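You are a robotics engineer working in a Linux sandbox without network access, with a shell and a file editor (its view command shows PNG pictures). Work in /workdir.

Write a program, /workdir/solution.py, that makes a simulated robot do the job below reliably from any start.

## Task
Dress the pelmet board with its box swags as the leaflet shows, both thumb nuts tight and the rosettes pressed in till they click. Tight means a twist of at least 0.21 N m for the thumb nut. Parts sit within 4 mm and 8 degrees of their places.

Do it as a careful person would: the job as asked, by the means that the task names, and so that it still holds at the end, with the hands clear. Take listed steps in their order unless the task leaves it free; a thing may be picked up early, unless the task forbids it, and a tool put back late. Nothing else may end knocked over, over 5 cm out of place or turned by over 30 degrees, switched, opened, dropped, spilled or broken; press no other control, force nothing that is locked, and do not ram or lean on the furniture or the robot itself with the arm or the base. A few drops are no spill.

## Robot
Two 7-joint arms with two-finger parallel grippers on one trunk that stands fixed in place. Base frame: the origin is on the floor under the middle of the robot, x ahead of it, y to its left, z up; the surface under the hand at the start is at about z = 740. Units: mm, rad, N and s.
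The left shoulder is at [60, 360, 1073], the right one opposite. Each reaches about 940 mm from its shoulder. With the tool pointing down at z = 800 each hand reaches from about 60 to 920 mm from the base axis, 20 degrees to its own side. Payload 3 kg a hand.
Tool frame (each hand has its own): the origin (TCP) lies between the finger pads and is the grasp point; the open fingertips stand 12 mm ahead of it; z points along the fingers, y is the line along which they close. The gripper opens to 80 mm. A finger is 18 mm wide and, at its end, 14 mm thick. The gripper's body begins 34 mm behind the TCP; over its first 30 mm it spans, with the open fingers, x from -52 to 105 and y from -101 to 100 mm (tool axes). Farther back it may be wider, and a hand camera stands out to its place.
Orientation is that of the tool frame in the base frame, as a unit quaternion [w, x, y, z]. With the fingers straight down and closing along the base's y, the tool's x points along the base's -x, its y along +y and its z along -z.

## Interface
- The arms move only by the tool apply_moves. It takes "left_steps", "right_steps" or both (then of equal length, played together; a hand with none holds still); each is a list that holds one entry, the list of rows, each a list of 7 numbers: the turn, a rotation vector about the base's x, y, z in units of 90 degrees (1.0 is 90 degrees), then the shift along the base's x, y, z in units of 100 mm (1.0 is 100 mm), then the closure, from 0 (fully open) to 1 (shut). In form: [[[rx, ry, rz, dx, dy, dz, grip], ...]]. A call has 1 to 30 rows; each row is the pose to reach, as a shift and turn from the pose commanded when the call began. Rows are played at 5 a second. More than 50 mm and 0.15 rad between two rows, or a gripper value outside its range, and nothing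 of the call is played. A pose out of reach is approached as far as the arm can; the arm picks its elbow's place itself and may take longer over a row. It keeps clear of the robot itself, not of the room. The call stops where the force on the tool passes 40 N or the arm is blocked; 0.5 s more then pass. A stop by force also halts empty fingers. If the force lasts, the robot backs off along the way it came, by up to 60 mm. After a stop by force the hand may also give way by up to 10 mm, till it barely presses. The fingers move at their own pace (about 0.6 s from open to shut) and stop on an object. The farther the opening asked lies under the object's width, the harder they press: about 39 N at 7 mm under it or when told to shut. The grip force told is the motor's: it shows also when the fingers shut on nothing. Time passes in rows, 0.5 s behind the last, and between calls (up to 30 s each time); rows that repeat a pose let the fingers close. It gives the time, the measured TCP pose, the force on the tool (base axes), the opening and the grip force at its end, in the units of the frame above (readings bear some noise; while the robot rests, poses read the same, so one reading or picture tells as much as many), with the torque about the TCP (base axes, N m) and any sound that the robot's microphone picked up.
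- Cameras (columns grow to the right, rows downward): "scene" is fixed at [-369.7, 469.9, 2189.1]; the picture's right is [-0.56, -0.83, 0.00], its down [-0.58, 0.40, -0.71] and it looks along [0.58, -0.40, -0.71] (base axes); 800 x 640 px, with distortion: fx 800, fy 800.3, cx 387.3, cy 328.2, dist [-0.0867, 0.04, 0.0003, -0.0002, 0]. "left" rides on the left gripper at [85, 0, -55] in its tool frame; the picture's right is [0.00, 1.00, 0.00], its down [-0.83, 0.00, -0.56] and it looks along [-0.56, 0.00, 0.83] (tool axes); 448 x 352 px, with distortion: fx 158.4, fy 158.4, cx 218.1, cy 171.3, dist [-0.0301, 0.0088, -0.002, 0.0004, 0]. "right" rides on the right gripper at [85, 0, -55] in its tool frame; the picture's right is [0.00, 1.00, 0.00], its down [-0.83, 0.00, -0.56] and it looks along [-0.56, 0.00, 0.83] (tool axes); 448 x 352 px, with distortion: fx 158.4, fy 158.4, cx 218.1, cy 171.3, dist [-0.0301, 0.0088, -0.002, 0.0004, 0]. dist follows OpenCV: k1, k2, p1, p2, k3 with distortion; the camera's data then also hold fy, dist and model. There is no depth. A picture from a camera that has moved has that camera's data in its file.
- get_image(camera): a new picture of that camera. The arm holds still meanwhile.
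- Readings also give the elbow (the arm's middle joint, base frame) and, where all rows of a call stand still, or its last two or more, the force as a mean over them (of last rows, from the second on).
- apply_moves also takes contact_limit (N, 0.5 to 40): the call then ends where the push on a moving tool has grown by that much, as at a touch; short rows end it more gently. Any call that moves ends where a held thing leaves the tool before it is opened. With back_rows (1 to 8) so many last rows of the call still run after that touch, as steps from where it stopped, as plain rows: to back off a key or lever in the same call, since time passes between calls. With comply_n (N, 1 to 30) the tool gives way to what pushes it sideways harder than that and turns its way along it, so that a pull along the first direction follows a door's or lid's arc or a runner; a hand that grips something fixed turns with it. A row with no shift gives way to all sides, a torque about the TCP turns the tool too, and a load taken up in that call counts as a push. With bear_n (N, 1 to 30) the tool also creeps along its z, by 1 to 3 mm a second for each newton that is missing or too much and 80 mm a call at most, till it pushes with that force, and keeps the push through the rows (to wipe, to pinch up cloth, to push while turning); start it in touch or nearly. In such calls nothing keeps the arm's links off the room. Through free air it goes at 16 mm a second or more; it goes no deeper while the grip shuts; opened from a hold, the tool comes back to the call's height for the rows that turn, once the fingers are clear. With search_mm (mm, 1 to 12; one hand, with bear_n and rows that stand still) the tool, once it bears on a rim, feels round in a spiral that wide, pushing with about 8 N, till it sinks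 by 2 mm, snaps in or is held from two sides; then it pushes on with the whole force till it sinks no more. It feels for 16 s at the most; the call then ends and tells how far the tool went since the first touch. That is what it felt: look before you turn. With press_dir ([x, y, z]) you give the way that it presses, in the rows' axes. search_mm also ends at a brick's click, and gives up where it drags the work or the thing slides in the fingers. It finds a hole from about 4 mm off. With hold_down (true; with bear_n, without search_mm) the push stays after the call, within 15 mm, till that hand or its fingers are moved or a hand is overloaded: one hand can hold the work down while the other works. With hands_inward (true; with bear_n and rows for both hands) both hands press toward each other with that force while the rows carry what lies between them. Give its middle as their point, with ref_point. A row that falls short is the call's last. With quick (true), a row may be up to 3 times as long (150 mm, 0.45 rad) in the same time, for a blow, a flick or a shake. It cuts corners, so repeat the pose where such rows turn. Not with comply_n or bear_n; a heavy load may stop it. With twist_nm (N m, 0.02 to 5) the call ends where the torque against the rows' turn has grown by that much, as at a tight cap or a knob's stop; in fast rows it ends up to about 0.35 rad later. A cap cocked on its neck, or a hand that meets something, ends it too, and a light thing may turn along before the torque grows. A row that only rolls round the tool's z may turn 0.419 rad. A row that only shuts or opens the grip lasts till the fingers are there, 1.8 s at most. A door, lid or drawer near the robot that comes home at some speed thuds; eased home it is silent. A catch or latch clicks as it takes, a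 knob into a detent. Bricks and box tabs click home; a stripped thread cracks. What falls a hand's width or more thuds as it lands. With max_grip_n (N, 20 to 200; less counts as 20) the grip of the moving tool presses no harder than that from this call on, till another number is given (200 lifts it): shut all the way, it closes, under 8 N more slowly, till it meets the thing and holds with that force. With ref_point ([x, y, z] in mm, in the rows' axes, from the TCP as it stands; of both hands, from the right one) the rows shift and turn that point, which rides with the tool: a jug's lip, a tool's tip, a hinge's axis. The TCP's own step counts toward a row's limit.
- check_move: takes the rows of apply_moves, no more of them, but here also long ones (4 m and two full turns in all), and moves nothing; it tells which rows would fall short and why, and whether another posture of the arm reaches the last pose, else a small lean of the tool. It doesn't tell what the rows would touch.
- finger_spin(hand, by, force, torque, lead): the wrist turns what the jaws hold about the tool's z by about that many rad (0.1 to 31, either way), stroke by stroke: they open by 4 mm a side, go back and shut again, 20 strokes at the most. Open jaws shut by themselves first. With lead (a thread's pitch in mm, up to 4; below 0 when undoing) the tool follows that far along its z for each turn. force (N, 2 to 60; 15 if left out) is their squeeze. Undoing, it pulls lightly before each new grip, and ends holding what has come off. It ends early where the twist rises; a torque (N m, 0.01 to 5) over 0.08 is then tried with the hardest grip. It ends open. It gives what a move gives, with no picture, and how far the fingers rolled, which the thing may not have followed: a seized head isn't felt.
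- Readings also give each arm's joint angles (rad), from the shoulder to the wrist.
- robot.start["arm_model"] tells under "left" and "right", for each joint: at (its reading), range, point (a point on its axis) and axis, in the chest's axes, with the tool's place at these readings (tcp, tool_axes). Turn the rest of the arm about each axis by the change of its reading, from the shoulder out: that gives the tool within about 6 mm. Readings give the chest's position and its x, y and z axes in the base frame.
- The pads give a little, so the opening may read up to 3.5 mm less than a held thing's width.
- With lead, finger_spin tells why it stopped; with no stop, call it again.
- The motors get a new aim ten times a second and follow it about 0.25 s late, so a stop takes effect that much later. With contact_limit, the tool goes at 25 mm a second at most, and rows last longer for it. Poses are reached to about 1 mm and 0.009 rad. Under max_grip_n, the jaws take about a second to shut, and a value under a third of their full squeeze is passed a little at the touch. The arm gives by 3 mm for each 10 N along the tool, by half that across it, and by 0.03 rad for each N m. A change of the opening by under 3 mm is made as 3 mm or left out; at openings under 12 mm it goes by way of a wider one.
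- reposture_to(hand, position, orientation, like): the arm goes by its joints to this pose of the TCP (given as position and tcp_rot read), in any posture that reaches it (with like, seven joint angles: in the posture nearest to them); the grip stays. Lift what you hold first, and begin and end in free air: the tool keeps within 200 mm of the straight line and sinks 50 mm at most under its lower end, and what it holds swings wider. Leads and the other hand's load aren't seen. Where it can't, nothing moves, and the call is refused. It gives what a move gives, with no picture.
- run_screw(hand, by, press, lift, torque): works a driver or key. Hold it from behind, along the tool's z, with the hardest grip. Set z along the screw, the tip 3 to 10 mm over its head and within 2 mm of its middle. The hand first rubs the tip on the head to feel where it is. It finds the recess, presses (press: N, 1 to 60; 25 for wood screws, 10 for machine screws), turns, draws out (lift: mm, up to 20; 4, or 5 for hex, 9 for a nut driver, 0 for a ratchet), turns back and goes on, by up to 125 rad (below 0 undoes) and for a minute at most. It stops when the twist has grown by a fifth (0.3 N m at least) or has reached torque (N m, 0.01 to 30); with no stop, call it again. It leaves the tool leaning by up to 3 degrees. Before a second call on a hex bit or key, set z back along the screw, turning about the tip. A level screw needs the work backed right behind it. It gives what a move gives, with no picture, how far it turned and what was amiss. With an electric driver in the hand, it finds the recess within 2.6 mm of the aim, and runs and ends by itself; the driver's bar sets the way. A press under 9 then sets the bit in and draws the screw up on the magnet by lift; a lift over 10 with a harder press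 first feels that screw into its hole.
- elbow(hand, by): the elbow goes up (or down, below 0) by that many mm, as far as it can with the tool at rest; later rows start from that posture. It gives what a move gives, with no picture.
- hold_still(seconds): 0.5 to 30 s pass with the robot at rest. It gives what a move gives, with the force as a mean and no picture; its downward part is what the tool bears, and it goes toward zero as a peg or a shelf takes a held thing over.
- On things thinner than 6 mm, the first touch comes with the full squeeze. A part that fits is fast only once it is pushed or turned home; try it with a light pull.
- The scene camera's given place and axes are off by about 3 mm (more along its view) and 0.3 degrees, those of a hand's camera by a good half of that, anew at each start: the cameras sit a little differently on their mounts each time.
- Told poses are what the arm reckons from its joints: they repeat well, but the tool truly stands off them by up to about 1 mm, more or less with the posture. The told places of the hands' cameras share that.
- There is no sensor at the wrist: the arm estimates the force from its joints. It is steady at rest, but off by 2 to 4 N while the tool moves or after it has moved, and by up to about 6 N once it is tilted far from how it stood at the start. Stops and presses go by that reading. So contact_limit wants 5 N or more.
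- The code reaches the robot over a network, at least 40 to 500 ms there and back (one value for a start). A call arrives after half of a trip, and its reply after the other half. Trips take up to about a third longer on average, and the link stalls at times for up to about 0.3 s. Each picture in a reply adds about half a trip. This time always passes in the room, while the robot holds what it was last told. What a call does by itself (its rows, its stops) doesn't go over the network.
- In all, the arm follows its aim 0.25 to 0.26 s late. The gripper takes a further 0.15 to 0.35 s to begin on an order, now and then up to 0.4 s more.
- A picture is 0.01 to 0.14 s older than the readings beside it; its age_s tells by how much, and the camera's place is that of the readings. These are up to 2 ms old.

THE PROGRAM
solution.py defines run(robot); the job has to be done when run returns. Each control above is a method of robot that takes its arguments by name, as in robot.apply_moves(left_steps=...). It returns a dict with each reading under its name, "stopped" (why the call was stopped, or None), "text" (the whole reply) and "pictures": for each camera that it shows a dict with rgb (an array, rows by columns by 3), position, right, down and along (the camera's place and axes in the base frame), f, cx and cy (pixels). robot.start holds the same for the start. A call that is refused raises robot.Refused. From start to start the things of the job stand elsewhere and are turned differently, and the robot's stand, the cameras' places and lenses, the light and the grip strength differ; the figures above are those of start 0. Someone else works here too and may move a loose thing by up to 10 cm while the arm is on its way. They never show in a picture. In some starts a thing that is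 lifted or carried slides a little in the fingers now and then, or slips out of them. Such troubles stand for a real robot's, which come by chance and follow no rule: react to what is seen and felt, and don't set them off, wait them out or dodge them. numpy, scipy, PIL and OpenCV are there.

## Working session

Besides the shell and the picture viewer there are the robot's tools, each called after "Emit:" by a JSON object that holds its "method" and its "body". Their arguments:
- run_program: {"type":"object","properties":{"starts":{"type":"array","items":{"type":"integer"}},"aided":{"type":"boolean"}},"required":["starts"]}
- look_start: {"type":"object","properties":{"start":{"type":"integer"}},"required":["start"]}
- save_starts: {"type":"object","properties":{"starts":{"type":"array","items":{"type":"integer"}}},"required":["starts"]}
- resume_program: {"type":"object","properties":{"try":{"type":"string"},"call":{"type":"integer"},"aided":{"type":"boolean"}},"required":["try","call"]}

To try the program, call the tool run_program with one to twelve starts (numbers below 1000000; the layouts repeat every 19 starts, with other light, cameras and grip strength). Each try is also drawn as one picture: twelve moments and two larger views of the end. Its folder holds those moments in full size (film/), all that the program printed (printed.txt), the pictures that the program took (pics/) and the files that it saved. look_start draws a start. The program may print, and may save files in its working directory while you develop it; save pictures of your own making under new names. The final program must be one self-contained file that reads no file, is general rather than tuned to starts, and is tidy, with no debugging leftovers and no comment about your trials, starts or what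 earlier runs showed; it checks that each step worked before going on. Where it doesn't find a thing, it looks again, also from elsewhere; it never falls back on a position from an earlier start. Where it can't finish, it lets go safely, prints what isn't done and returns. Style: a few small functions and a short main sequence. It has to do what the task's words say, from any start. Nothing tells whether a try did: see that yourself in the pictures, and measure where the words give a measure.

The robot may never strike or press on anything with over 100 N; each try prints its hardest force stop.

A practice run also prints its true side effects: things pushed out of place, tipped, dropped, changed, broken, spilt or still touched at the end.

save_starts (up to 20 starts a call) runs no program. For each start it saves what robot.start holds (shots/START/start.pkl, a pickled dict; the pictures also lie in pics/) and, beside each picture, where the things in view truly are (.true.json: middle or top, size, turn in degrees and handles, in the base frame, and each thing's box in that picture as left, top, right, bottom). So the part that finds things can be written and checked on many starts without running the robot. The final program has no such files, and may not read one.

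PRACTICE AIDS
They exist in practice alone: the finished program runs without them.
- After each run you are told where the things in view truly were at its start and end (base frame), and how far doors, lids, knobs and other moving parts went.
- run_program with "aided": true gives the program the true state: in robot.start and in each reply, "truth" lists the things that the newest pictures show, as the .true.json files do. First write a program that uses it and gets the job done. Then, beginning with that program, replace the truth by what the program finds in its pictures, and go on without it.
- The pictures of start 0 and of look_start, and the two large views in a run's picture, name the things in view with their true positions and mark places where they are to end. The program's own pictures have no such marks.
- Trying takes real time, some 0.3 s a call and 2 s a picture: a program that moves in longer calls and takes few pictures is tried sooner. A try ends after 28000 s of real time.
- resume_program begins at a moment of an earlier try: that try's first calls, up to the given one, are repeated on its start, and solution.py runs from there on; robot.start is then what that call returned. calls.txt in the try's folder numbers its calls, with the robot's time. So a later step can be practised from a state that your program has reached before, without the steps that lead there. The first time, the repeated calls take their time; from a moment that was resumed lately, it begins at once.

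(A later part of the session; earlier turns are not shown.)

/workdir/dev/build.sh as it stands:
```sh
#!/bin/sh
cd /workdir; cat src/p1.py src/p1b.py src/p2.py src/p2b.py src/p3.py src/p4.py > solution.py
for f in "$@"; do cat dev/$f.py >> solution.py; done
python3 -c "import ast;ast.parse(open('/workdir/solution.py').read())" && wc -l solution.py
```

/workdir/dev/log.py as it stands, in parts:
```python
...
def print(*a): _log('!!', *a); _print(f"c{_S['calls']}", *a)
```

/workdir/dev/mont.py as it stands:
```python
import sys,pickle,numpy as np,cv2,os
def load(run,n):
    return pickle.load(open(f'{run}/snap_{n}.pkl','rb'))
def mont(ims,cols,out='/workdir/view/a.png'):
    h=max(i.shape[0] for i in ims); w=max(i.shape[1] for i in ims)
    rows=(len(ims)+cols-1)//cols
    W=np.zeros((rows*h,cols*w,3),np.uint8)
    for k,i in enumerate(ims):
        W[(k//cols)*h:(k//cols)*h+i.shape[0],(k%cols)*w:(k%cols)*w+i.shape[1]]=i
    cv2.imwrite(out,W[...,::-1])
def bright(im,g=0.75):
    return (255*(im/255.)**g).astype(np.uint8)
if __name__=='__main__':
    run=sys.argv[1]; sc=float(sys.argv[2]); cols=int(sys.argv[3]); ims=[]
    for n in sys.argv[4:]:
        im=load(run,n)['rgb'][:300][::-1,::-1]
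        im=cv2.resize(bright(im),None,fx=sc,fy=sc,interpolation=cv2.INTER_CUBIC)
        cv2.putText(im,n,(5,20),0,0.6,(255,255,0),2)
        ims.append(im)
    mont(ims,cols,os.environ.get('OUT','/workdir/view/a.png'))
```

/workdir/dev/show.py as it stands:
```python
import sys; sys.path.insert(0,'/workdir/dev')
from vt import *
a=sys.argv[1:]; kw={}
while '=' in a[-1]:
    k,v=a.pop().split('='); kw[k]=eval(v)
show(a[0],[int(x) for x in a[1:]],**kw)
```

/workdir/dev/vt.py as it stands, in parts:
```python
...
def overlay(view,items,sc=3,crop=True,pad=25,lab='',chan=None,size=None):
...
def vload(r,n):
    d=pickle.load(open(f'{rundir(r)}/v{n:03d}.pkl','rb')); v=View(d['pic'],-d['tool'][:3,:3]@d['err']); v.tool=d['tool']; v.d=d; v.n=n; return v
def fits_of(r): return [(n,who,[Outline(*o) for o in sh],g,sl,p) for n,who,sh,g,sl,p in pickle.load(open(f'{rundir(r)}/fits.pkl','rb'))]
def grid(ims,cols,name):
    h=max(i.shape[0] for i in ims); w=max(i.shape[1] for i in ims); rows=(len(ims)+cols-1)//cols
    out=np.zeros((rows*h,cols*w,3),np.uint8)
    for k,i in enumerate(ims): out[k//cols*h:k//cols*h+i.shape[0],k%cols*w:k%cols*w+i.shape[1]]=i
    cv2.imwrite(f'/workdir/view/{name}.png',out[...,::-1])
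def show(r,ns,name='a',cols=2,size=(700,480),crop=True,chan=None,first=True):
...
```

```bash
cd /workdir && for s in 1; do sed -n '/== lay/,$p' runs/033_start$s/log.txt | grep -v 'search' | sed 's/stopped in row \([0-9]*\).*/row \1/' | cut -c1-170 | head -150; done
```

```text
== lay_strip [] call 216
  c217 t359 r open/apply_ [ -14.6  -200.26   61.05    1.13   -0.75   89.95] F [-0.2, 0.0, 0.7] o 80.0   
  c227 v47 home_in at [-126.16   19.54 -163.3    -0.      0.      0.37] moved [ 1.55 -0.15  0.77 -0.   -0.    0.01] [1.   0.05 1.   0.   0.  ]
  c228 t376 r open/apply_ [-152.56  -40.51 -121.11   -0.02   -0.11   90.36] F [-0.6, -0.4, 1.1] o 68.0   
  c230 t380 r open/apply_ [-138.96  -41.04 -159.61   -0.02   -0.11   90.36] F [-1.4, 0.4, 2.0] o 51.6   
      TRUTH cover strip [ 731. -150.  984.  -90.    0.] tool [ 731.16 -209.92  992.78]
  c236 v48 measure at  moved [ 0.98  0.03 -0.2  -0.    0.47  0.1 ] [0.97 0.   0.95 0.   0.  ]
  c249 t406 r sink/apply_ [ 14.52 -59.69  44.8    0.49  -0.62  90.35] F [0.7, -0.4, -1.3] o 51.6   
      TRUTH cover strip [ 751. -150.  961.  -90.    1.] tool [ 751.58 -209.45  969.31]
  c250 v49 measure at  moved [-0.07  0.01 -0.05  0.02  0.03 -0.02] [0.94 0.   1.   0.   0.  ]
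  c251 t411 r sink/apply_ [ 14.72 -59.6   27.6    0.36  -0.49  90.27] F [0.5, 0.7, 0.5] o 51.6  row 22
      TRUTH cover strip [ 751. -150.  943.  -90.    0.] tool [ 751.38 -209.46  952.15]
  c252 v50 measure at  moved [-0.55 -0.23  0.58  0.17  0.52  0.07] [0.91 0.   0.5  0.   0.  ]
  c252 v50 measure at  moved [-0.19 -0.07 -0.8   0.01 -1.4   0.78] [0.36 0.   0.4  0.   0.  ]
  c252 v50 measure at  moved [-1.8   0.21  0.26 -0.07  3.25 -0.32] [0.34 0.   0.7  0.   0.  ]
  c252 v50 measure at  moved [-0.15 -0.24  0.51  0.1   0.52  0.07] [0.94 0.   0.05 0.   0.  ]
  c252 v50 measure at  moved [-0.01 -0.24  0.61  0.1   0.48  0.05] [0.94 0.   0.3  0.   0.  ]
  c252 v50 measure at  moved [-1.59  0.03 -2.8  -0.1   0.67  0.23] [0.59 0.   0.8  0.   0.  ]
  c252 v50 measure at  moved [-1.3  -0.05 -0.48  0.07 -2.16  0.13] [0.12 0.1  0.45 0.   0.  ]
  c252 v50 measure at  moved [ 0.69  0.13  0.06 -0.04 -0.03  0.06] [0.07 0.   0.35 0.   0.  ]
  c257 t424 r sink/apply_ [-138.76  -40.54 -159.41    0.49   -0.62   90.11] F [-0.1, -0.1, 1.0] o 51.6  row 20
  c258 t425 r open/apply_ [-138.76  -40.54 -159.41    0.49   -0.62   90.11] F [-0.2, -0.1, 1.2] o 61.6   
!! the cover strip is no longer as it was gripped; 3 more tries
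  c260 t428 r open/apply_ [-139.46  -40.43 -129.61    0.49   -0.62   90.11] F [-0.8, -0.8, 0.6] o 79.6   
  c270 v53 home_in at [-125.84   19.84 -163.06   -0.01    0.      0.18] moved [ 1.85 -0.39  1.05 -0.01  0.    0.02] [1.   0.05 1.   0.   0.  ]
  c271 t446 r open/apply_ [-152.16  -40.21 -120.21   -0.02    0.02   89.95] F [-1.1, -0.5, 1.5] o 67.6   
  c273 t450 r open/apply_ [-138.16  -40.24 -159.61   -0.02    0.15   90.6 ] F [-0.2, 0.0, 1.4] o 51.6   
      TRUTH cover strip [ 732. -151.  983.  -90.    0.] tool [ 731.47 -209.96  991.32]
  c279 v54 measure at  moved [0.48 0.01 0.06 0.02 0.36 0.4 ] [0.97 0.   1.   0.   0.  ]
  c287 t470 r sink/apply_ [ 14.22 -60.19  44.7    0.36  -0.11  90.44] F [-0.6, 0.4, 1.1] o 51.6   
  c288 v55 measure at  moved [-0.01  0.02 -0.11  0.01 -0.05 -0.03] [0.94 0.   0.95 0.   0.  ]
  c289 t476 r sink/apply_ [ 14.22 -59.7   27.5    0.36  -0.24  90.44] F [-0.5, 0.2, 1.8] o 51.6  row 22
  c290 v56 measure at  moved [-0.97 -0.22  0.56  0.16  0.5   0.01] [0.94 0.   0.75 0.   0.  ]
  c291 t478 r open/apply_ [ 14.22 -59.7   27.5    0.36  -0.24  90.36] F [-0.8, -0.1, 1.7] o 61.6   
  c293 v57 check_placed at [27.02  1.03 23.51  0.09 -0.07  0.13] moved [-0.28  1.03  1.21  0.09 -0.07  0.13] [0.91 0.65 0.65 0.   0.  ]
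== fit_nut [-1] call 293
  c294 t481 r open/apply_ [ 14.42 -59.78  72.     0.36  -0.24  90.36] F [-0.2, -0.8, 1.1] o 79.6   
  c301 v59 home_in at [-194.93 -106.   -170.87    0.      0.      0.02] moved [ 1.7   0.04  0.05 -0.    0.    0.01] [1. 1.]
  c303 t494 r open/apply_ [-194.32 -105.98 -122.79   -0.02    0.23   -0.05] F [-0.3, -0.2, 1.2] o 45.6   
  c305 t499 r open/apply_ [-194.92 -106.3  -169.19   -0.14   -0.11    0.07] F [-0.5, -0.5, -0.1] o 29.2   
      TRUTH thumb nut [ 764. -261.  990.  -87.    0.] tool [ 763.4  -260.61  998.31]
  c311 v61 measure at  moved [-0.56 -0.05 -0.36  0.    0.99 -0.01] [0.88 1.  ]
  c311 v61 see_strip at [27.1  -0.05 23.19 -0.   -0.    0.12] moved [-0.2  -0.05  0.89 -0.   -0.    0.12] [0.99 0.   0.71 0.   0.8 ]
  c324 t525 r sink/apply_ [  26.88 -110.     47.52   -0.02   -1.15   -0.16] F [-0.7, -0.8, 6.7] o 29.2   
  c325 t590 r fit_nut/finger [  26.78 -109.6    45.52   -0.02   -0.53  -90.13] F [-0.7, -0.4, -0.2] o 45.0   17.279
  c327 t655 r fit_nut/finger [  26.78 -110.4    42.62    0.64    0.37 -100.92] F [0.3, -0.3, 0.7] o 45.4   15.882
  c329 t701 r fit_nut/finger [  26.48 -110.1    41.12   -0.02    0.46   13.39] F [0.3, -0.3, 0.9] o 42.4  the twist at the wrist rose to the torque asked for 5.114
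      TRUTH thumb nut [ 764. -260.  956.  -99.    0.] tool [ 763.07 -260.43 1010.72]
  c331 v62 check_placed at [  27.2  -109.67   37.49    0.02    0.01    0.12] moved [-0.12  0.38 -0.7   0.02  0.01  0.01] [0.82 0.9 ]
== fit_nut [1] call 331
  c332 t704 r open/apply_ [  26.38 -110.38   86.12   -0.02    0.46   13.39] F [-0.4, -0.3, 1.1] o 80.0   
  c339 v64 home_in at [-194.29  143.14 -170.86   -0.      0.     -0.  ] moved [ 1.89 -0.92  0.07 -0.    0.   -0.  ] [1. 1.]
  c341 t716 r open/apply_ [-193.71  143.22 -123.09    0.09    0.11   -0.28] F [-1.1, -0.7, 0.9] o 45.0   
  c343 t721 r open/apply_ [-194.81  143.1  -168.79   -0.37   -0.23    0.07] F [0.2, -1.1, 1.7] o 27.2   
      TRUTH thumb nut [ 763.  -40.  990. -112.    0.] tool [762.9  -40.42 998.67]
  c349 v66 measure at  moved [-0.52 -0.08 -0.08 -0.    0.97  0.  ] [0.92 1.  ]
  c349 v66 see_strip at [27.02  1.07 23.15  0.01  0.    0.13] moved [-0.28  1.07  0.85  0.01  0.    0.13] [1.   0.29 0.   0.8  0.  ]
  c357 t740 r sink/apply_ [ 26.86 110.    48.03  -0.02  -0.69   0.07] F [3.8, 0.8, 0.7] o 27.2  row 10
  c358 t802 r fit_nut/finger [ 27.26 109.4   45.53  -0.39   0.11 -80.39] F [-0.1, 0.6, 1.1] o 42.4   17.104
  c360 t866 r fit_nut/finger [ 27.07 111.1   42.73  -0.27  -0.39 -80.97] F [0.1, -0.8, -0.1] o 42.4   15.708
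  c362 t904 r fit_nut/finger [ 27.16 109.9   42.73   0.09  -0.57  29.02] F [0.1, 0.5, 0.2] o 43.2  the twist at the wrist rose to the torque asked for 5.219
      TRUTH thumb nut [ 764.  -40.  956. -123.    0.] tool [ 763.35  -40.41 1011.85]
  c364 v67 check_placed at [ 27.14 110.47  37.68  -0.02   0.01   0.13] moved [ 0.36 -0.59 -0.49 -0.03  0.    0.  ] [0.77 0.7 ]
== fit_rosette [1] call 364
  c365 t908 r open/apply_ [ 26.36 109.82  87.23   0.09  -0.57  29.02] F [0.4, -0.1, 0.8] o 80.0   
  c371 v69 home_in at [  47.37 -476.22 -101.76   -0.      0.     -0.03] moved [ 1.07 -0.44  0.63 -0.    0.    0.01] [0.82 0.77 1.  ]
  c372 t919 r open/apply_ [  47.26 -476.05  -43.24   -0.03   -5.85   -0.05] F [-0.1, -0.1, 0.4] o 30.4   
  c374 t924 r sink/apply_ [  47.86 -476.37  -90.84   -0.03   -5.85   -0.05] F [0.5, -1.1, 0.9] o 30.4  row 9
  c375 t925 r open/apply_ [  47.96 -476.47  -90.84   -0.03   -5.85   -0.05] F [0.5, -1.0, 0.9] o 8.0   
      TRUTH gold rosette [705.  22. 983. -90.   1.] tool [ 729.82   22.3  1002.04]
  c381 v70 measure at  moved [ 0.07  0.02  0.01 -0.01 -0.58  0.07] [0.07 0.23 0.45]
  c381 v70 measure at  moved [ 0.93 -0.05 -0.64  0.01  2.16  0.01] [0.71 0.76 1.  ]
  c381 v70 see_strip at [27.7   0.4  22.94  0.    0.    0.07] moved [0.4  0.4  0.64 0.   0.   0.07] [0.88 0.46 0.   0.6  0.  ]
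  c387 t945 r sink/apply_ [  4.04 202.42  46.99  -0.03  -8.15   0.3 ] F [-1.2, -1.2, 1.3] o 8.0  row 8
      TRUTH gold rosette [707.  23. 982. -90.   3.] tool [ 731.29   22.68 1002.4 ]
  c390 v71 measure at  moved [-0.7   0.06  0.36 -0.01 -2.33  0.21] [0.1  0.25 0.45]
  c390 v71 measure at  moved [ 0.09 -0.02 -0.21  0.02 -0.07 -0.04] [0.71 0.68 0.95]
  c390 v71 see_strip at [27.5   0.37 22.89  0.01  0.   -0.01] moved [ 0.2   0.37  0.59  0.01  0.   -0.01] [0.89 0.32 0.   0.6  0.  ]
  c396 t958 r sink/apply_ [  4.34 202.62  47.09  -0.03  -8.26  -0.28] F [0.5, -0.9, 2.4] o 8.0  row 8
  c399 v72 measure at  moved [-0.75  0.01  0.35 -0.   -2.54  0.03] [0.12 0.25 0.45]
  c399 v72 measure at  moved [ 0.16 -0.04 -0.43  0.   -0.15  0.04] [0.74 0.68 0.95]
  c399 v72 see_strip at [27.56  0.27 22.89  0.    0.    0.07] moved [0.26 0.27 0.59 0.   0.   0.07] [0.87 0.36 0.   0.6  0.  ]
  c408 t974 r sink/apply_ [  4.34 202.42  47.19  -0.14  -7.8    0.3 ] F [-0.8, -1.7, 1.6] o 8.0  row 8
      TRUTH gold rosette [706.  22. 981. -90.   3.] tool [ 730.46   21.96 1000.9 ]
  c411 v73 measure at  moved [-0.66  0.09  0.38 -0.03 -1.71  0.27] [0.07 0.23 0.45]
  c411 v73 measure at  moved [ 0.06 -0.1  -0.19  0.03 -0.1   0.1 ] [0.77 0.71 1.  ]
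  c411 v73 see_strip at [27.43  0.29 22.93  0.    0.    0.08] moved [0.13 0.29 0.63 0.   0.   0.08] [0.87 0.42 0.   0.6  0.  ]
  c414 t984 r sink/apply_ [  4.34 202.52  47.29   0.55  -8.15  -0.16] F [-0.6, -0.5, 1.8] o 8.0  row 9
  c421 t998 r sink/apply_ [  48.46 -475.97  -83.44    0.2    -7.8    -0.05] F [-0.3, 0.6, 1.4] o 8.0  row 12
  c422 t1000 r open/apply_ [  48.86 -475.17  -83.14    0.09   -7.8    -0.05] F [-0.8, 0.0, 0.9] o 23.2   
!! the rosette does not go on; 3 more tries
  c424 t1003 r open/apply_ [  48.76 -475.46  -53.34    0.09   -7.8    -0.05] F [0.0, 0.2, -0.1] o 80.0   
      TRUTH gold rosette [ 761. -625.  818.  -90.    7.] tool [ 677.57 -550.39 1074.42]
  c430 v75 home_in at [  47.23 -403.96 -101.81    0.      0.     -0.05] moved [ 0.71  0.04  0.53  0.    0.   -0.38] [0.82 0.65 1.  ]
  c431 t1014 r open/apply_ [  47.03 -404.35  -42.97   -0.25   -6.07    0.41] F [-1.0, -0.2, 1.1] o 29.6   
  c433 t1019 r sink/apply_ [  47.83 -403.57  -90.97    0.09   -5.96    0.07] F [-0.1, 0.0, 1.4] o 29.6  row 9
  c434 t1020 r open/apply_ [  47.83 -403.67  -90.97    0.09   -5.96    0.07] F [-0.1, -0.2, 1.2] o 8.0   
  c440 v76 measure at  moved [-0.45 -0.04  0.06  0.02 -0.58 -0.07] [0.08 0.18 0.45]
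  c440 v76 measure at  moved [ 0.49 -0.13 -0.64  0.01  2.11 -0.05] [0.66 0.76 1.  ]
  c440 v76 see_strip at [27.3   0.29 23.    0.01  0.    0.09] moved [-0.    0.29  0.7   0.01  0.    0.09] [0.88 0.4  0.   0.6  0.  ]
  c443 t1037 r sink/apply_ [  3.54 202.42  47.39  -0.37  -8.15  -0.05] F [-0.6, -0.8, 1.4] o 12.8  row 10
  c446 v77 measure at  moved [-0.36 -0.07  0.18  0.02 -0.81  0.04] [0.6  0.74 0.91]
  c446 v77 measure at  moved [ 0.16  0.05 -0.22 -0.    0.46  0.14] [0.03 0.24 0.5 ]
  c446 v77 see_strip at [27.46  0.35 22.95  0.    0.    0.09] moved [0.16 0.35 0.65 0.   0.   0.09] [0.86 0.35 0.   0.6  0.  ]
  c450 t1048 r sink/apply_ [  2.44 202.92  45.69  -0.03  -6.77  -0.05] F [-3.2, -1.1, 1.8] o 12.8  row 10
  c453 v78 measure at  moved [-0.2  -0.    0.21 -0.02 -0.53  0.1 ] [0.55 0.67 0.91]
  c453 v78 measure at  moved [ 0.38 -0.01 -0.13  0.    1.22 -0.01] [0.   0.24 0.45]
  c453 v78 see_strip at [27.3   0.01 22.88  0.    0.    0.07] moved [-0.    0.01  0.58  0.    0.    0.07] [0.82 0.4  0.   0.6  0.  ]
  c457 t1059 r sink/apply_ [  2.44 203.02  45.49   0.09  -6.54   0.07] F [0.5, -0.2, 1.0] o 12.8  row 10
  c460 v79 measure at  moved [ 0.02  0.05 -0.04 -0.02  0.03 -0.05] [0.62 0.65 0.91]
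  c460 v79 measure at  moved [ 0.06  0.15 -0.16 -0.03  0.33  0.43] [0.06 0.16 0.45]
  c460 v79 see_strip at [27.37  0.46 22.93  0.    0.    0.1 ] moved [0.07 0.46 0.63 0.   0.   0.1 ] [0.82 0.44 0.   0.6  0.  ]
  c465 t1070 r sink/apply_ [  2.44 202.92  45.59  -0.03  -6.54  -0.05] F [-0.4, -0.6, 1.2] o 12.8  row 8
  c472 t1087 r sink/apply_ [  48.33 -403.87  -90.67   -0.14   -6.77   -0.05] F [0.2, -0.3, 1.1] o 12.8  row 21
  c473 t1088 r open/apply_ [  48.33 -403.97  -90.67   -0.14   -6.77   -0.05] F [0.2, -0.3, 1.1] o 22.8   
!! the rosette does not go on; 2 more tries
  c475 t1092 r open/apply_ [  48.13 -404.16  -60.57   -0.14   -6.77   -0.05] F [-0.9, -0.2, -0.2] o 80.0   
  c481 v81 home_in at [  48.24 -403.89 -101.81    0.      0.      0.13] moved [ 0.6  -0.11  0.56  0.    0.    0.13] [0.82 0.77 1.  ]
  c482 t1101 r open/apply_ [  48.03 -403.95  -42.57    0.09   -6.19   -0.16] F [-0.4, -0.9, 0.3] o 30.4   
  c484 t1106 r sink/apply_ [  48.83 -403.97  -90.97    0.09   -6.19    0.41] F [-0.1, -0.4, 1.8] o 30.4  row 8
  c485 t1107 r open/apply_ [  48.73 -404.07  -90.97    0.09   -6.19    0.41] F [-0.3, -0.6, 1.6] o 8.0   
  c491 v82 measure at  moved [-0.29 -0.01 -0.11  0.   -0.49 -0.  ] [0.15 0.25 0.45]
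  c491 v82 measure at  moved [ 0.53 -0.08 -0.74 -0.01  2.14 -0.05] [0.66 0.65 0.95]
  c491 v82 see_strip at [27.68  0.4  22.71  0.    0.    0.08] moved [0.38 0.4  0.41 0.   0.   0.08] [0.88 0.33 0.   0.6  0.  ]
  c496 t1126 r sink/apply_ [  4.04 202.92  47.19  -0.03  -8.15  -0.28] F [-0.6, -0.9, 1.0] o 12.8  row 8
  c499 v83 measure at  moved [-0.3  -0.06  0.04  0.02 -0.88  0.  ] [0.62 0.72 0.91]
  c499 v83 measure at  moved [-0.   -0.03 -0.13  0.    0.24 -0.08] [0.03 0.24 0.45]
  c499 v83 see_strip at [27.14  0.48 22.97  0.01  0.    0.06] moved [-0.16  0.48  0.67  0.01  0.    0.06] [0.84 0.42 0.   0.6  0.  ]
  c502 t1136 r sink/apply_ [  2.34 203.02  45.29   0.09  -7.11   0.18] F [-0.1, -0.5, 1.2] o 12.8  row 10
  c505 v84 measure at  moved [ 0.07  0.04 -0.08  0.01 -0.15 -0.03] [0.68 0.7  0.86]
  c505 v84 measure at  moved [ 0.33  0.05 -0.38 -0.    0.74  0.14] [0.09 0.21 0.45]
  c505 v84 see_strip at [27.59  0.23 22.88  0.    0.    0.07] moved [0.29 0.23 0.58 0.   0.   0.07] [0.84 0.4  0.   0.6  0.  ]
  c513 t1151 r sink/apply_ [  3.74 202.22  47.09   0.09  -7.11   0.18] F [0.1, 0.1, 1.9] o 12.8  row 8
  c516 v85 measure at  moved [-0.24  0.    0.04  0.   -0.71  0.09] [0.65 0.69 0.86]
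  c516 v85 measure at  moved [ 0.33 -0.02 -0.23 -0.01  1.34 -0.06] [0.03 0.21 0.45]
  c516 v85 see_strip at [27.07  0.29 23.01  0.    0.    0.1 ] moved [-0.23  0.29  0.71  0.    0.    0.1 ] [0.82 0.42 0.   0.6  0.  ]
  c519 t1160 r sink/apply_ [  2.44 202.52  45.19   0.32  -6.31   0.18] F [-0.8, 0.1, 1.8] o 12.8  row 9
  c526 t1175 r sink/apply_ [  49.03 -404.27  -83.17   -0.03   -6.07    0.18] F [-0.5, -0.3, 0.9] o 12.8  row 12
  c527 t1176 r open/apply_ [  49.13 -403.87  -82.97    0.55   -6.19    0.18] F [-0.4, 0.8, 1.7] o 22.8   
!! the rosette does not go on; 1 more tries
  c529 t1180 r open/apply_ [  48.63 -404.06  -53.57    0.55   -6.19    0.18] F [0.8, 0.1, 0.7] o 80.0   
      TRUTH gold rosette [ 761. -554.  817.  -90.    6.] tool [ 677.64 -550.16 1074.12]
  c535 v87 home_in at [  48.24 -475.5  -102.29   -0.     -0.     -0.27] moved [ 0.84  0.9   0.03 -0.   -0.    0.81] [0.73 0.58 1.  ]
  c536 t1190 r open/apply_ [  48.16 -476.56  -44.04   -0.03   -6.07   -1.08] F [-1.0, 0.5, 0.4] o 30.2   
  c538 t1195 r sink/apply_ [  48.46 -475.57  -91.04    0.09   -5.96   -0.62] F [0.3, -0.1, 0.5] o 30.2  row 9
  c539 t1196 r open/apply_ [  48.46 -475.67  -90.94    0.09   -5.96   -0.51] F [0.3, -0.4, 0.8] o 8.4   
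      TRUTH gold rosette [706.  22. 987. -90.   7.] tool [ 730.17   21.73 1002.73]
  c545 v88 measure at  moved [-0.41  0.    0.28 -0.   -1.65  0.  ] [0.   0.2  0.18]
  c545 v88 measure at  moved [-0.19  0.05 -0.34  0.05  0.02 -0.  ] [0.24 0.59 0.86]
  c545 v88 measure at  moved [-0.39  0.01  0.24 -0.   -1.29  0.01] [0.   0.04 0.45]
```

```bash
cd /workdir && cat dev/e18.py | head -70; cat runs/026_start9/printed.txt | cut -c1-200 | head -60; sed -n '/== fit_ros/,$p' runs/033_start2/log.txt | grep -v 'search' | sed 's/stopped in row \([0-9]*\).*/row \1/' | cut -c1-170 | head -70
```

```text
def settle(b, h, p, R):
    for i in range(8):
        p0, R0 = b.pose(h); d = np.array(p) - p0; rv = Rot.from_matrix(R @ R0.T).as_rotvec()
        if np.linalg.norm(d[:2]) < 0.4 and i: break
        g = 0.5 if i else 1
        b.rel(h, d * g, rv=rv * g)
def rosette(b, h, R, gx, y0, y1, tip):
    b.go(h, [740, -500, 1030], R, grip=0.65)
    b.go(h, [gx, y0, 960], R)
    b.go(h, [gx, y0, 900], R, step=15)
    b.go(h, [gx, y0, 838], R, step=4, contact_limit=8); b.say(h, 'down')
    if b.last['stopped']: return
    b.rel(h, [0, 0, -12], n=12, contact_limit=5); b.say(h, 'touch'); b.snap(h, 'r_touch%d' % tip)
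    b.rel(h, grip=1); b.say(h, 'shut')
    b.rel(h, [0, 0, 18], n=6); b.snap(h, 'r_lift%d' % tip); b.truth(h, 'rosette')
    b.go(h, [gx, y0, 1020], R)
    b.go(h, [gx - 55, y1 - 30, 1000], R); b.snap(h, 'r_front%d' % tip)
    b.go(h, [gx - 45.2, y1, 978], R, step=10); settle(b, h, [gx - 45.2, y1, 975], R); b.say(h, 'above'); b.snap(h, 'r_near%d' % tip); b.truth(h, 'rosette')
    b.rel(h, [0, 0, -17], n=17, contact_limit=6); b.say(h, 'sunk'); b.snap(h, 'r_sunk%d' % tip); b.truth(h, 'rosette')
    if tip:
        b.rel(h, grip=0.7, hold=1); b.rel(h, [0, 0, 12], n=3); b.snap(h, 'r_loose'); b.truth(h, 'rosette'); b.rel(h, grip=1)
        b.rel(h, [0, 0, -14], n=14, contact_limit=5); b.say(h, 'tip on')
    n = 0
    for i in range(16):
        b.rel(h, [0, 0, -1.2], hold=2); b.say(h, 'press'); n += 1
        if 'heard' in b.last['text'] or b.last['right_force'][2] > 28: break
    print({k: v for k, v in b.last.items() if 'hear' in k})
    b.rel(h, [0, 0, 1.2 * n], n=3, hold=2); b.say(h, 'eased')
    b.rel(h, grip=0.7, hold=1); b.rel(h, [0, 0, 40], n=3); b.snap(h, 'r_end%d' % tip); b.truth(h, 'rosette'); b.truth(h, 'nut')
def run(robot):
    b = Bot(robot); h = 'right'
    b.grip['right'] = 0.5
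    rosette(b, h, Ry(-6) @ DOWN, 784, -626, 52.4, 0)
    rosette(b, h, DOWN, 787, -554, -352.2, 1)
down t 698.7 p [ 784.2 -626.1  838.3] e [ 0.02 -5.96 -0.35] F [-0.5, 0.7, 1.1] T [0.0, 0.06, -0.15] o 28.4 0.0 []
touch t 701.4 p [ 784.1 -626.1  832.5] e [ 0.02 -5.96 -0.35] F [-1.8, -0.1, 1.3] T [-0.01, -0.3, 0.05] o 28.4 0.1 ["stopped in row 10 (right hand): the force on the tool changed by as much as was aske
shut t 702.9 p [ 784.1 -626.2  832.5] e [ 0.02 -5.96 -0.35] F [-1.8, -0.2, 1.3] T [-0.05, -0.25, 0.06] o 7.9 32.8 []
     gold rosette [761.0, -554.0, 814.0] -90.0 1 [792.0, 837.0]
     gold rosette [761.0, -626.0, 832.0] -90.0 1 [810.0, 855.0]
above t 719.4 p [738.9  52.2 975.4] e [ 0.22 -6.19  0.1 ] F [-0.3, -0.1, -0.1] T [0.12, 0.03, -0.16] o 7.9 33.1 []
     gold rosette [761.0, -554.0, 814.0] -90.0 1 [792.0, 837.0]
     gold rosette [715.0, 53.0, 957.0] -90.0 1 [934.0, 980.0]
sunk t 723.7 p [738.   52.1 962.4] e [ 0.22 -6.19  0.1 ] F [-1.9, -1.5, 2.8] T [0.12, -0.2, -0.12] o 12.8 32.9 ["stopped in row 17 (right hand): the force on the tool changed by as much as was asked; 
     gold rosette [761.0, -554.0, 814.0] -90.0 1 [792.0, 837.0]
     gold rosette [714.0, 53.0, 944.0] -90.0 1 [921.0, 967.0]
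press t 725.1 p [737.9  52.1 962.2] e [ 0.22 -6.19  0.1 ] F [-1.8, -1.4, 3.9] T [0.11, -0.2, -0.12] o 12.8 32.8 []
press t 726.3 p [738.   52.1 962. ] e [ 0.22 -6.19  0.1 ] F [-2.3, -1.8, 5.9] T [0.16, -0.26, -0.13] o 12.8 33.0 []
press t 727.6 p [738.1  52.1 961.9] e [ 0.35 -6.31 -0.02] F [-2.4, -1.9, 7.3] T [0.13, -0.23, -0.12] o 12.8 32.8 []
press t 728.8 p [738.   52.  961.1] e [-0.01 -6.07  0.12] F [-2.6, -3.3, 8.3] T [-0.03, -0.1, -0.03] o 12.8 32.6 ['heard: snap']
{'heard': 'snap'}
eased t 730.5 p [738.   52.  961.1] e [-0.01 -5.96  0.12] F [-4.2, -2.8, 3.3] T [0.02, -0.09, -0.06] o 12.8 32.9 []
     gold rosette [761.0, -554.0, 814.0] -90.0 1 [792.0, 837.0]
     gold rosette [714.0, 52.0, 943.0] -90.0 0 [921.0, 965.0]
     thumb nut [764.0, -40.0, 956.0] -81.0 0 [949.0, 964.0]
     thumb nut [764.0, -260.0, 956.0] -92.0 0 [949.0, 964.0]
down t 743.3 p [ 787.1 -554.1  838.5] e [ 0.11 -0.11 -0.11] F [-0.5, -0.2, 0.2] T [0.1, 0.04, -0.16] o 27.7 0.0 []
touch t 746.0 p [ 786.9 -554.2  831.5] e [ 0.   -0.11 -0.11] F [-0.1, -1.8, 1.4] T [0.22, 0.02, -0.06] o 27.7 0.1 ["stopped in row 10 (right hand): the force on the tool changed by as much as was aske
shut t 747.5 p [ 786.9 -554.2  831.5] e [ 0.   -0.11 -0.11] F [0.2, -2.0, 0.9] T [0.21, 0.05, -0.06] o 7.9 33.3 []
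     gold rosette [761.0, -554.0, 832.0] -90.0 1 [809.0, 854.0]
     gold rosette [714.0, 52.0, 943.0] -90.0 0 [921.0, 965.0]
above t 758.6 p [ 741.6 -352.2  975. ] e [ 0.11  0.11 -0.11] F [1.1, 0.3, 0.7] T [0.03, 0.07, -0.24] o 12.8 32.8 []
     gold rosette [715.0, -352.0, 958.0] -90.0 1 [935.0, 980.0]
     gold rosette [714.0, 52.0, 943.0] -90.0 0 [921.0, 965.0]
sunk t 763.1 p [ 742.1 -351.8  961.5] e [ 0.11  0.11 -0.11] F [-1.7, 0.6, 1.2] T [-0.14, -0.19, -0.08] o 12.8 33.3 ["stopped in row 17 (right hand): the force on the tool changed by as much as was ask
     gold rosette [716.0, -352.0, 944.0] -90.0 0 [922.0, 966.0]
     gold rosette [714.0, 52.0, 943.0] -90.0 0 [921.0, 965.0]
     gold rosette [716.0, -352.0, 944.0] -90.0 3 [920.0, 968.0]
     gold rosette [714.0, 52.0, 943.0] -90.0 0 [921.0, 965.0]
tip on t 769.8 p [ 741.9 -351.5  965.9] e [ 0.11  0.23 -0.11] F [-0.3, -0.6, 1.0] T [0.06, -0.15, -0.11] o 0.0 25.9 ["stopped in row 10 (right hand): the force on the tool changed by as much as was as
press t 771.1 p [ 742.  -351.5  965.9] e [ 0.11  0.11 -0.11] F [-0.2, -0.6, 3.1] T [0.07, -0.14, -0.1] o 0.0 25.3 []
press t 772.4 p [ 742.  -351.5  965.8] e [ 0.11  0.11 -0.11] F [-0.3, -0.5, 4.6] T [0.04, -0.14, -0.09] o 0.0 25.8 []
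press t 773.6 p [ 742.4 -351.4  965.8] e [ 0.11  0.   -0.11] F [-1.0, -0.8, 7.8] T [0.07, -0.11, -0.08] o 0.0 25.4 []
press t 774.8 p [ 742.2 -351.4  965.7] e [ 0.11 -0.11 -0.11] F [-0.1, -0.7, 9.2] T [0.08, -0.12, -0.1] o 0.0 25.3 []
press t 776.1 p [ 742.4 -351.6  965.6] e [ 0.11 -0.11 -0.11] F [-0.6, -0.8, 11.0] T [0.04, -0.12, -0.11] o 0.0 25.9 []
press t 777.3 p [ 742.1 -351.9  964.6] e [ 0.11  0.   -0.11] F [-2.1, -0.3, 11.9] T [-0.04, -0.19, -0.09] o 0.0 26.0 ['heard: snap']
{'heard': 'snap'}
eased t 779.0 p [ 742.1 -352.   965.7] e [ 0.11  0.11 -0.11] F [-0.6, 0.1, 0.8] T [0.02, -0.24, -0.11] o 0.0 25.6 []
     gold rosette [716.0, -352.0, 943.0] -90.0 0 [921.0, 965.0]
     gold rosette [714.0, 52.0, 943.0] -90.0 0 [921.0, 965.0]
     thumb nut [764.0, -40.0, 956.0] -81.0 0 [949.0, 964.0]
     thumb nut [764.0, -260.0, 956.0] -92.0 0 [949.0, 964.0]
== fit_rosette [1] call 334
  c335 t1035 r open/apply_ [ 27.7  110.5   83.76  -0.03   0.01  47.31] F [-0.7, -0.9, 1.8] o 80.0   
  c341 v65 home_in at [  46.47 -475.88 -102.08    0.      0.      0.07] moved [ 0.57  0.65  0.28 -0.    0.    0.48] [0.82 0.73 1.  ]
  c342 t1047 r open/apply_ [  47.14 -475.58  -43.27    0.2    -6.07   -0.43] F [1.1, -0.2, 0.3] o 30.4   
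  c344 t1052 r sink/apply_ [  46.84 -476.31  -91.87   -0.14   -5.62    0.15] F [-0.3, -0.8, 3.1] o 30.4  row 9
  c345 t1054 r open/apply_ [  46.84 -476.21  -91.87   -0.14   -5.62    0.15] F [-0.3, -0.6, 3.1] o 7.6   
      TRUTH gold rosette [706.  22. 983. -90.   1.] tool [ 729.81   22.16 1002.39]
  c351 v66 measure at  moved [-0.41  0.03  0.29 -0.01 -1.33  0.06] [0.12 0.23 0.5 ]
  c351 v66 measure at  moved [ 0.13 -0.14 -0.2  -0.03  0.82 -0.08] [0.71 0.78 0.95]
  c351 v66 see_strip at [27.48  0.2  22.74  0.   -0.    0.02] moved [ 0.18  0.2   0.44  0.   -0.    0.02] [0.88 0.38 0.   0.6  0.  ]
  c354 t1072 r sink/apply_ [  3.64 202.92  46.42  -0.26  -7.     0.15] F [-0.3, 0.1, 1.9] o 7.6  row 10
  c357 v67 measure at  moved [-0.45  0.01  0.47 -0.   -1.62  0.04] [0.1  0.27 0.45]
  c357 v67 measure at  moved [ 0.02 -0.05  0.01 -0.06  0.08  0.02] [0.77 0.69 0.91]
  c357 v67 see_strip at [27.45  0.33 22.69  0.    0.    0.06] moved [0.15 0.33 0.39 0.   0.   0.06] [0.88 0.42 0.   0.6  0.  ]
  c365 t1089 r sink/apply_ [  3.24 202.92  46.42   0.2   -6.88   0.03] F [0.0, 0.1, 2.5] o 7.6  row 9
  c368 v68 measure at  moved [-0.45 -0.    0.38  0.   -1.92 -0.01] [0.12 0.23 0.45]
  c368 v68 measure at  moved [ 0.04 -0.05 -0.04 -0.07  0.02  0.05] [0.74 0.75 0.91]
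  c368 v68 see_strip at [27.63  0.3  22.64 -0.    0.    0.08] moved [ 0.33  0.3   0.34 -0.    0.    0.08] [0.87 0.35 0.   0.6  0.  ]
  c372 t1101 r sink/apply_ [  3.14 202.92  46.12  -0.15  -7.     0.15] F [0.2, -1.0, 1.7] o 7.6  row 9
      TRUTH gold rosette [707.  23. 982. -90.   2.] tool [ 729.92   22.87 1001.53]
  c375 v69 measure at  moved [-0.42  0.    0.2   0.01 -1.48  0.01] [0.07 0.22 0.45]
  c375 v69 measure at  moved [ 0.02  0.02 -0.05 -0.07  0.14  0.01] [0.74 0.78 0.91]
  c375 v69 see_strip at [27.64  0.39 22.46 -0.    0.    0.07] moved [ 0.34  0.39  0.16 -0.    0.    0.07] [0.88 0.35 0.   0.6  0.  ]
  c379 t1113 r sink/apply_ [  3.14 202.62  45.92  -0.03  -7.22   0.26] F [0.2, -0.2, 2.2] o 7.6  row 10
  c386 t1130 r sink/apply_ [  47.14 -475.61  -91.37   -0.6    -6.77    0.03] F [-0.9, -0.1, 1.0] o 7.6  row 21
  c387 t1132 r open/apply_ [  47.14 -475.61  -91.37   -0.6    -6.77    0.03] F [-0.8, -0.2, 1.5] o 22.6   
!! the rosette does not go on; 3 more tries
  c389 t1135 r open/apply_ [  47.04 -475.79  -61.47   -0.6    -6.77    0.03] F [0.7, -0.6, 1.0] o 79.7   
  c395 v71 home_in at [  47.59 -475.56 -101.85   -0.      0.      0.21] moved [ 0.78  0.22  0.49 -0.    0.    0.4 ] [0.82 0.73 0.95]
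  c396 t1146 r open/apply_ [  47.13 -476.38  -43.67   -0.03   -5.96   -0.2 ] F [0.3, -1.6, 2.7] o 29.6   
  c398 t1152 r sink/apply_ [  47.94 -475.31  -91.77   -0.03   -5.96    0.26] F [-0.8, -1.4, 2.4] o 29.6  row 9
  c399 t1154 r open/apply_ [  48.04 -475.31  -91.77   -0.03   -5.96    0.26] F [-0.9, -1.2, 2.3] o 7.6   
  c405 v72 measure at  moved [ 0.17  0.04  0.29 -0.01 -1.17  0.1 ] [0.05 0.23 0.41]
  c405 v72 measure at  moved [ 0.6  -0.09  0.07  0.02  1.01  0.05] [0.71 0.62 0.91]
  c405 v72 see_strip at [27.5   0.16 22.52 -0.    0.    0.06] moved [ 0.2   0.16  0.22 -0.    0.    0.06] [0.88 0.31 0.   0.6  0.  ]
  c411 t1176 r sink/apply_ [  2.74 202.72  43.92   0.31  -7.    -0.2 ] F [-0.1, -1.7, 2.4] o 7.6  row 9
  c414 v73 measure at  moved [-0.22 -0.01  0.17 -0.   -1.38 -0.02] [0.12 0.3  0.45]
  c414 v73 measure at  moved [ 0.13 -0.   -0.04 -0.07  0.52 -0.05] [0.74 0.74 0.95]
  c414 v73 see_strip at [27.6   0.36 22.57 -0.   -0.    0.06] moved [ 0.3   0.36  0.27 -0.   -0.    0.06] [0.88 0.38 0.   0.6  0.  ]
  c417 t1188 r sink/apply_ [  2.64 202.62  38.02  -0.26  -7.22  -0.08] F [-0.6, 0.3, 2.2] o 12.8  row 15
  c418 t1189 r press_home/apply_ [  2.74 202.72  37.92  -0.38  -7.11  -0.08] F [-3.6, -1.2, 3.4] o 12.8   
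  c419 t1190 r press_home/apply_ [  2.74 202.72  37.82  -0.38  -7.11  -0.08] F [-4.0, -1.7, 4.8] o 12.8   
  c420 t1191 r press_home/apply_ [  2.94 202.72  37.82  -0.38  -7.11  -0.08] F [-5.1, -2.2, 7.6] o 12.8   
  c421 t1192 r press_home/apply_ [  2.94 202.72  37.62  -0.38  -7.11  -0.08] F [-5.3, -2.2, 8.1] o 12.8   
  c422 t1194 r press_home/apply_ [  2.94 202.72  37.62  -0.38  -7.22  -0.08] F [-5.7, -2.7, 9.5] o 12.8   
  c423 t1195 r press_home/apply_ [  2.94 202.82  37.42  -0.26  -7.22  -0.08] F [-6.5, -2.5, 10.8] o 12.8   
  c424 t1196 r press_home/apply_ [  3.04 202.82  37.32  -0.26  -7.22  -0.08] F [-7.3, -3.0, 12.3] o 12.8   
  c425 t1197 r press_home/apply_ [  3.04 202.72  37.32  -0.15  -7.22  -0.08] F [-8.1, -3.5, 15.2] o 12.8   
  c426 t1198 r press_home/apply_ [  3.04 202.82  37.32  -0.15  -7.22  -0.08] F [-8.5, -3.8, 16.6] o 12.8   
  c427 t1200 r press_home/apply_ [  3.14 202.82  37.32  -0.15  -7.34  -0.08] F [-8.8, -4.1, 18.0] o 12.8   
  c428 t1201 r press_home/apply_ [  3.14 202.82  37.32  -0.15  -7.34  -0.08] F [-9.2, -4.4, 19.3] o 12.8   
  c429 t1202 r press_home/apply_ [  3.14 202.82  37.32  -0.03  -7.34  -0.08] F [-6.2, -2.6, 20.4] o 12.8   
  c430 t1203 r press_home/apply_ [  3.04 202.82  37.32  -0.03  -7.45  -0.08] F [-6.9, -3.2, 23.2] o 12.8   
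  c431 t1205 r press_home/apply_ [  3.04 202.82  37.32  -0.03  -7.45  -0.08] F [-7.3, -3.6, 24.6] o 12.8   
  c432 t1206 r press_home/apply_ [  3.14 202.72  37.92  -0.38  -7.22  -0.08] F [-0.3, -0.4, 3.1] o 12.8   
  c433 t1208 r open/apply_ [  3.94 203.32  37.52  -0.26  -7.22  -0.08] F [0.3, -0.5, 0.9] o 22.8   
      TRUTH gold rosette [715.  52. 944. -90.   3.] tool [ 740.34   52.86 1007.98]
  c435 v74 check_placed at [  2.19 202.7   27.12  -0.    -0.09   0.15] moved [-0.38  0.17  0.56 -0.   -0.09  0.08] [0.72 0.64 0.95]
!! the rosette does not click in; 2 more tries
  c436 t1212 r open/apply_ [  3.64 202.74  82.52  -0.38  -7.22  -0.08] F [0.7, -1.0, 2.5] o 79.7   
  c442 v76 home_in at [  46.62 -404.17 -101.97   -0.      0.     -0.11] moved [ 0.82 -0.21  0.42 -0.    0.    0.19] [0.82 0.69 0.91]
  c443 t1224 r open/apply_ [  47.14 -403.88  -42.9    -0.03   -6.07    0.03] F [-0.3, -0.8, 0.9] o 29.4   
  c445 t1230 r sink/apply_ [  46.94 -404.31  -91.7    -0.03   -6.07    0.03] F [0.4, -2.3, 1.6] o 29.4  row 9
  c446 t1232 r open/apply_ [  46.94 -404.31  -91.6    -0.03   -6.07    0.03] F [0.2, -2.3, 1.5] o 7.6   
      TRUTH gold rosette [705.  21. 982. -90.   1.] tool [ 729.44   21.28 1001.47]
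  c452 v77 measure at  moved [-0.19  0.    0.46  0.01 -0.91  0.02] [0.14 0.3  0.36]
  c452 v77 measure at  moved [ 0.47 -0.09 -0.32  0.01  1.31 -0.07] [0.8  0.62 0.95]
  c452 v77 see_strip at [27.62  0.38 22.63  0.    0.    0.01] moved [0.32 0.38 0.33 0.   0.   0.01] [0.86 0.42 0.   0.   0.  ]
  c453 t1245 r move/apply_ [ -1.08 189.14  64.23  -0.26  -6.42   0.26] F [-1.7, -1.9, 0.7] o 7.7  row 4
  c458 t1259 r sink/apply_ [  47.94 -404.51  -91.2    -0.03   -7.45   -0.08] F [-3.0, -0.4, 8.5] o 7.6   
```

```bash
cd /workdir && cat > /tmp/t1.py <<'EOF'
import sys; sys.path.insert(0,'/workdir/dev')
from vt import *
r='033_start1'; F=fits_of(r); ims=[]
for n,k in ((70,1),(78,0)):
    v=vload(r,n); fs=[f for f in F if f[0]==n]
    items=[(fs[k][2],fs[k][5]),(fs[-1][2][1:],fs[-1][5])]
    ims.append(overlay(v,items,crop=False,sc=2,lab=str(n))); ims.append(overlay(v,items[:1],size=(896,600)))
grid(ims,2,'a')
EOF
python3 /tmp/t1.py
```

```text
(no output)
```

View /workdir/view/a.png

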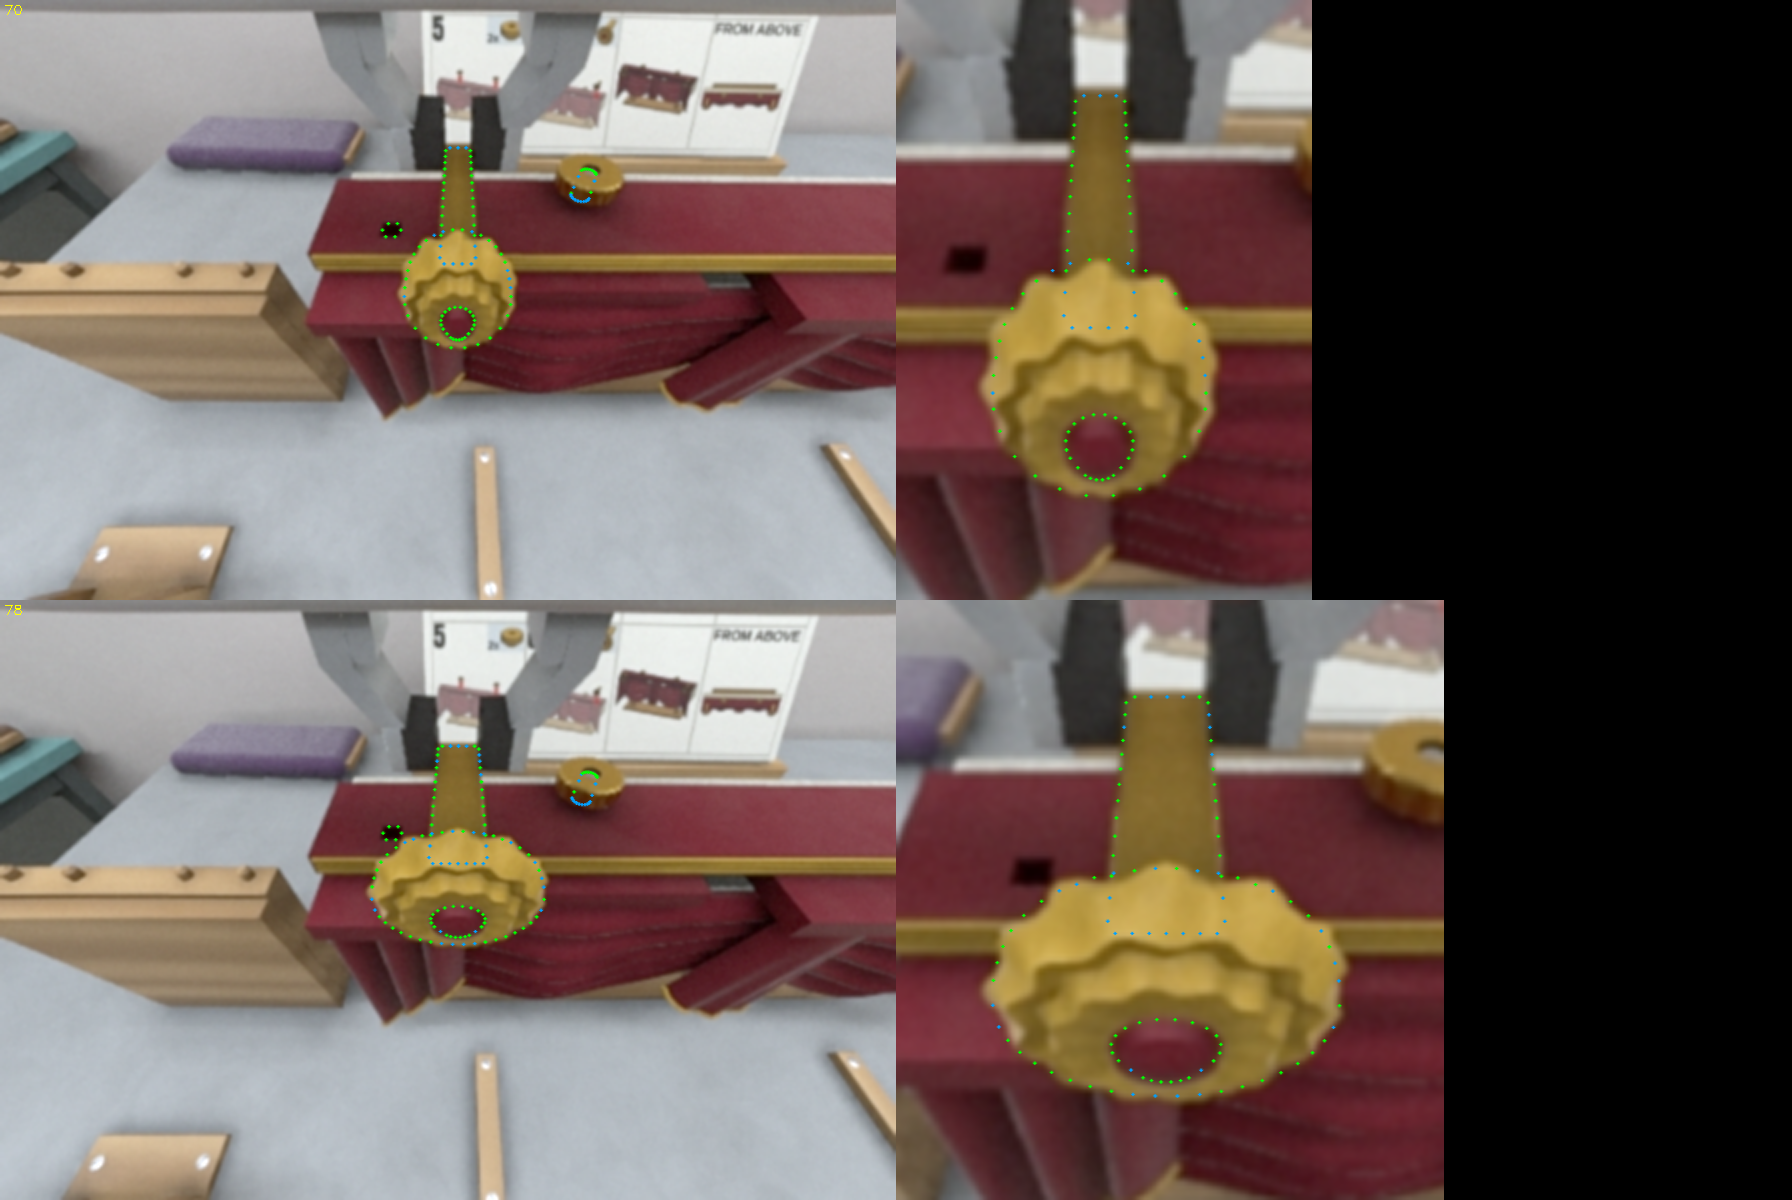

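```bash
cd /workdir
cat > dev/x2.py <<'EOF'

def run(robot):
    s = robot.start
    h = 'right'
    print(s[h+'_position'], s[h+'_opening'])
    r = robot.apply_moves(**{h+'_steps': [[[0,0,0,0,0,0,1]]*2]}, bear_n=8, search_mm=4, press_dir=[0,0,-1])
    print(r['text'].split('\n')[0][:600]); print([l for l in r['text'].split('\n') if ':' not in l[:22] or 'heard' in l or l.startswith(('clock', h+'_pos', h+'_tcp', h+'_force', h+'_open'))], r['stopped'])
    r = robot.get_image(camera=h); print([(t['name'], t['centre'], t['yaw'], t['tilt']) for t in r['truth'] if t['name'] in ('gold rosette','sample swag','pleated tail')])
EOF
dev/build.sh x2
```

```text
802 solution.py
```

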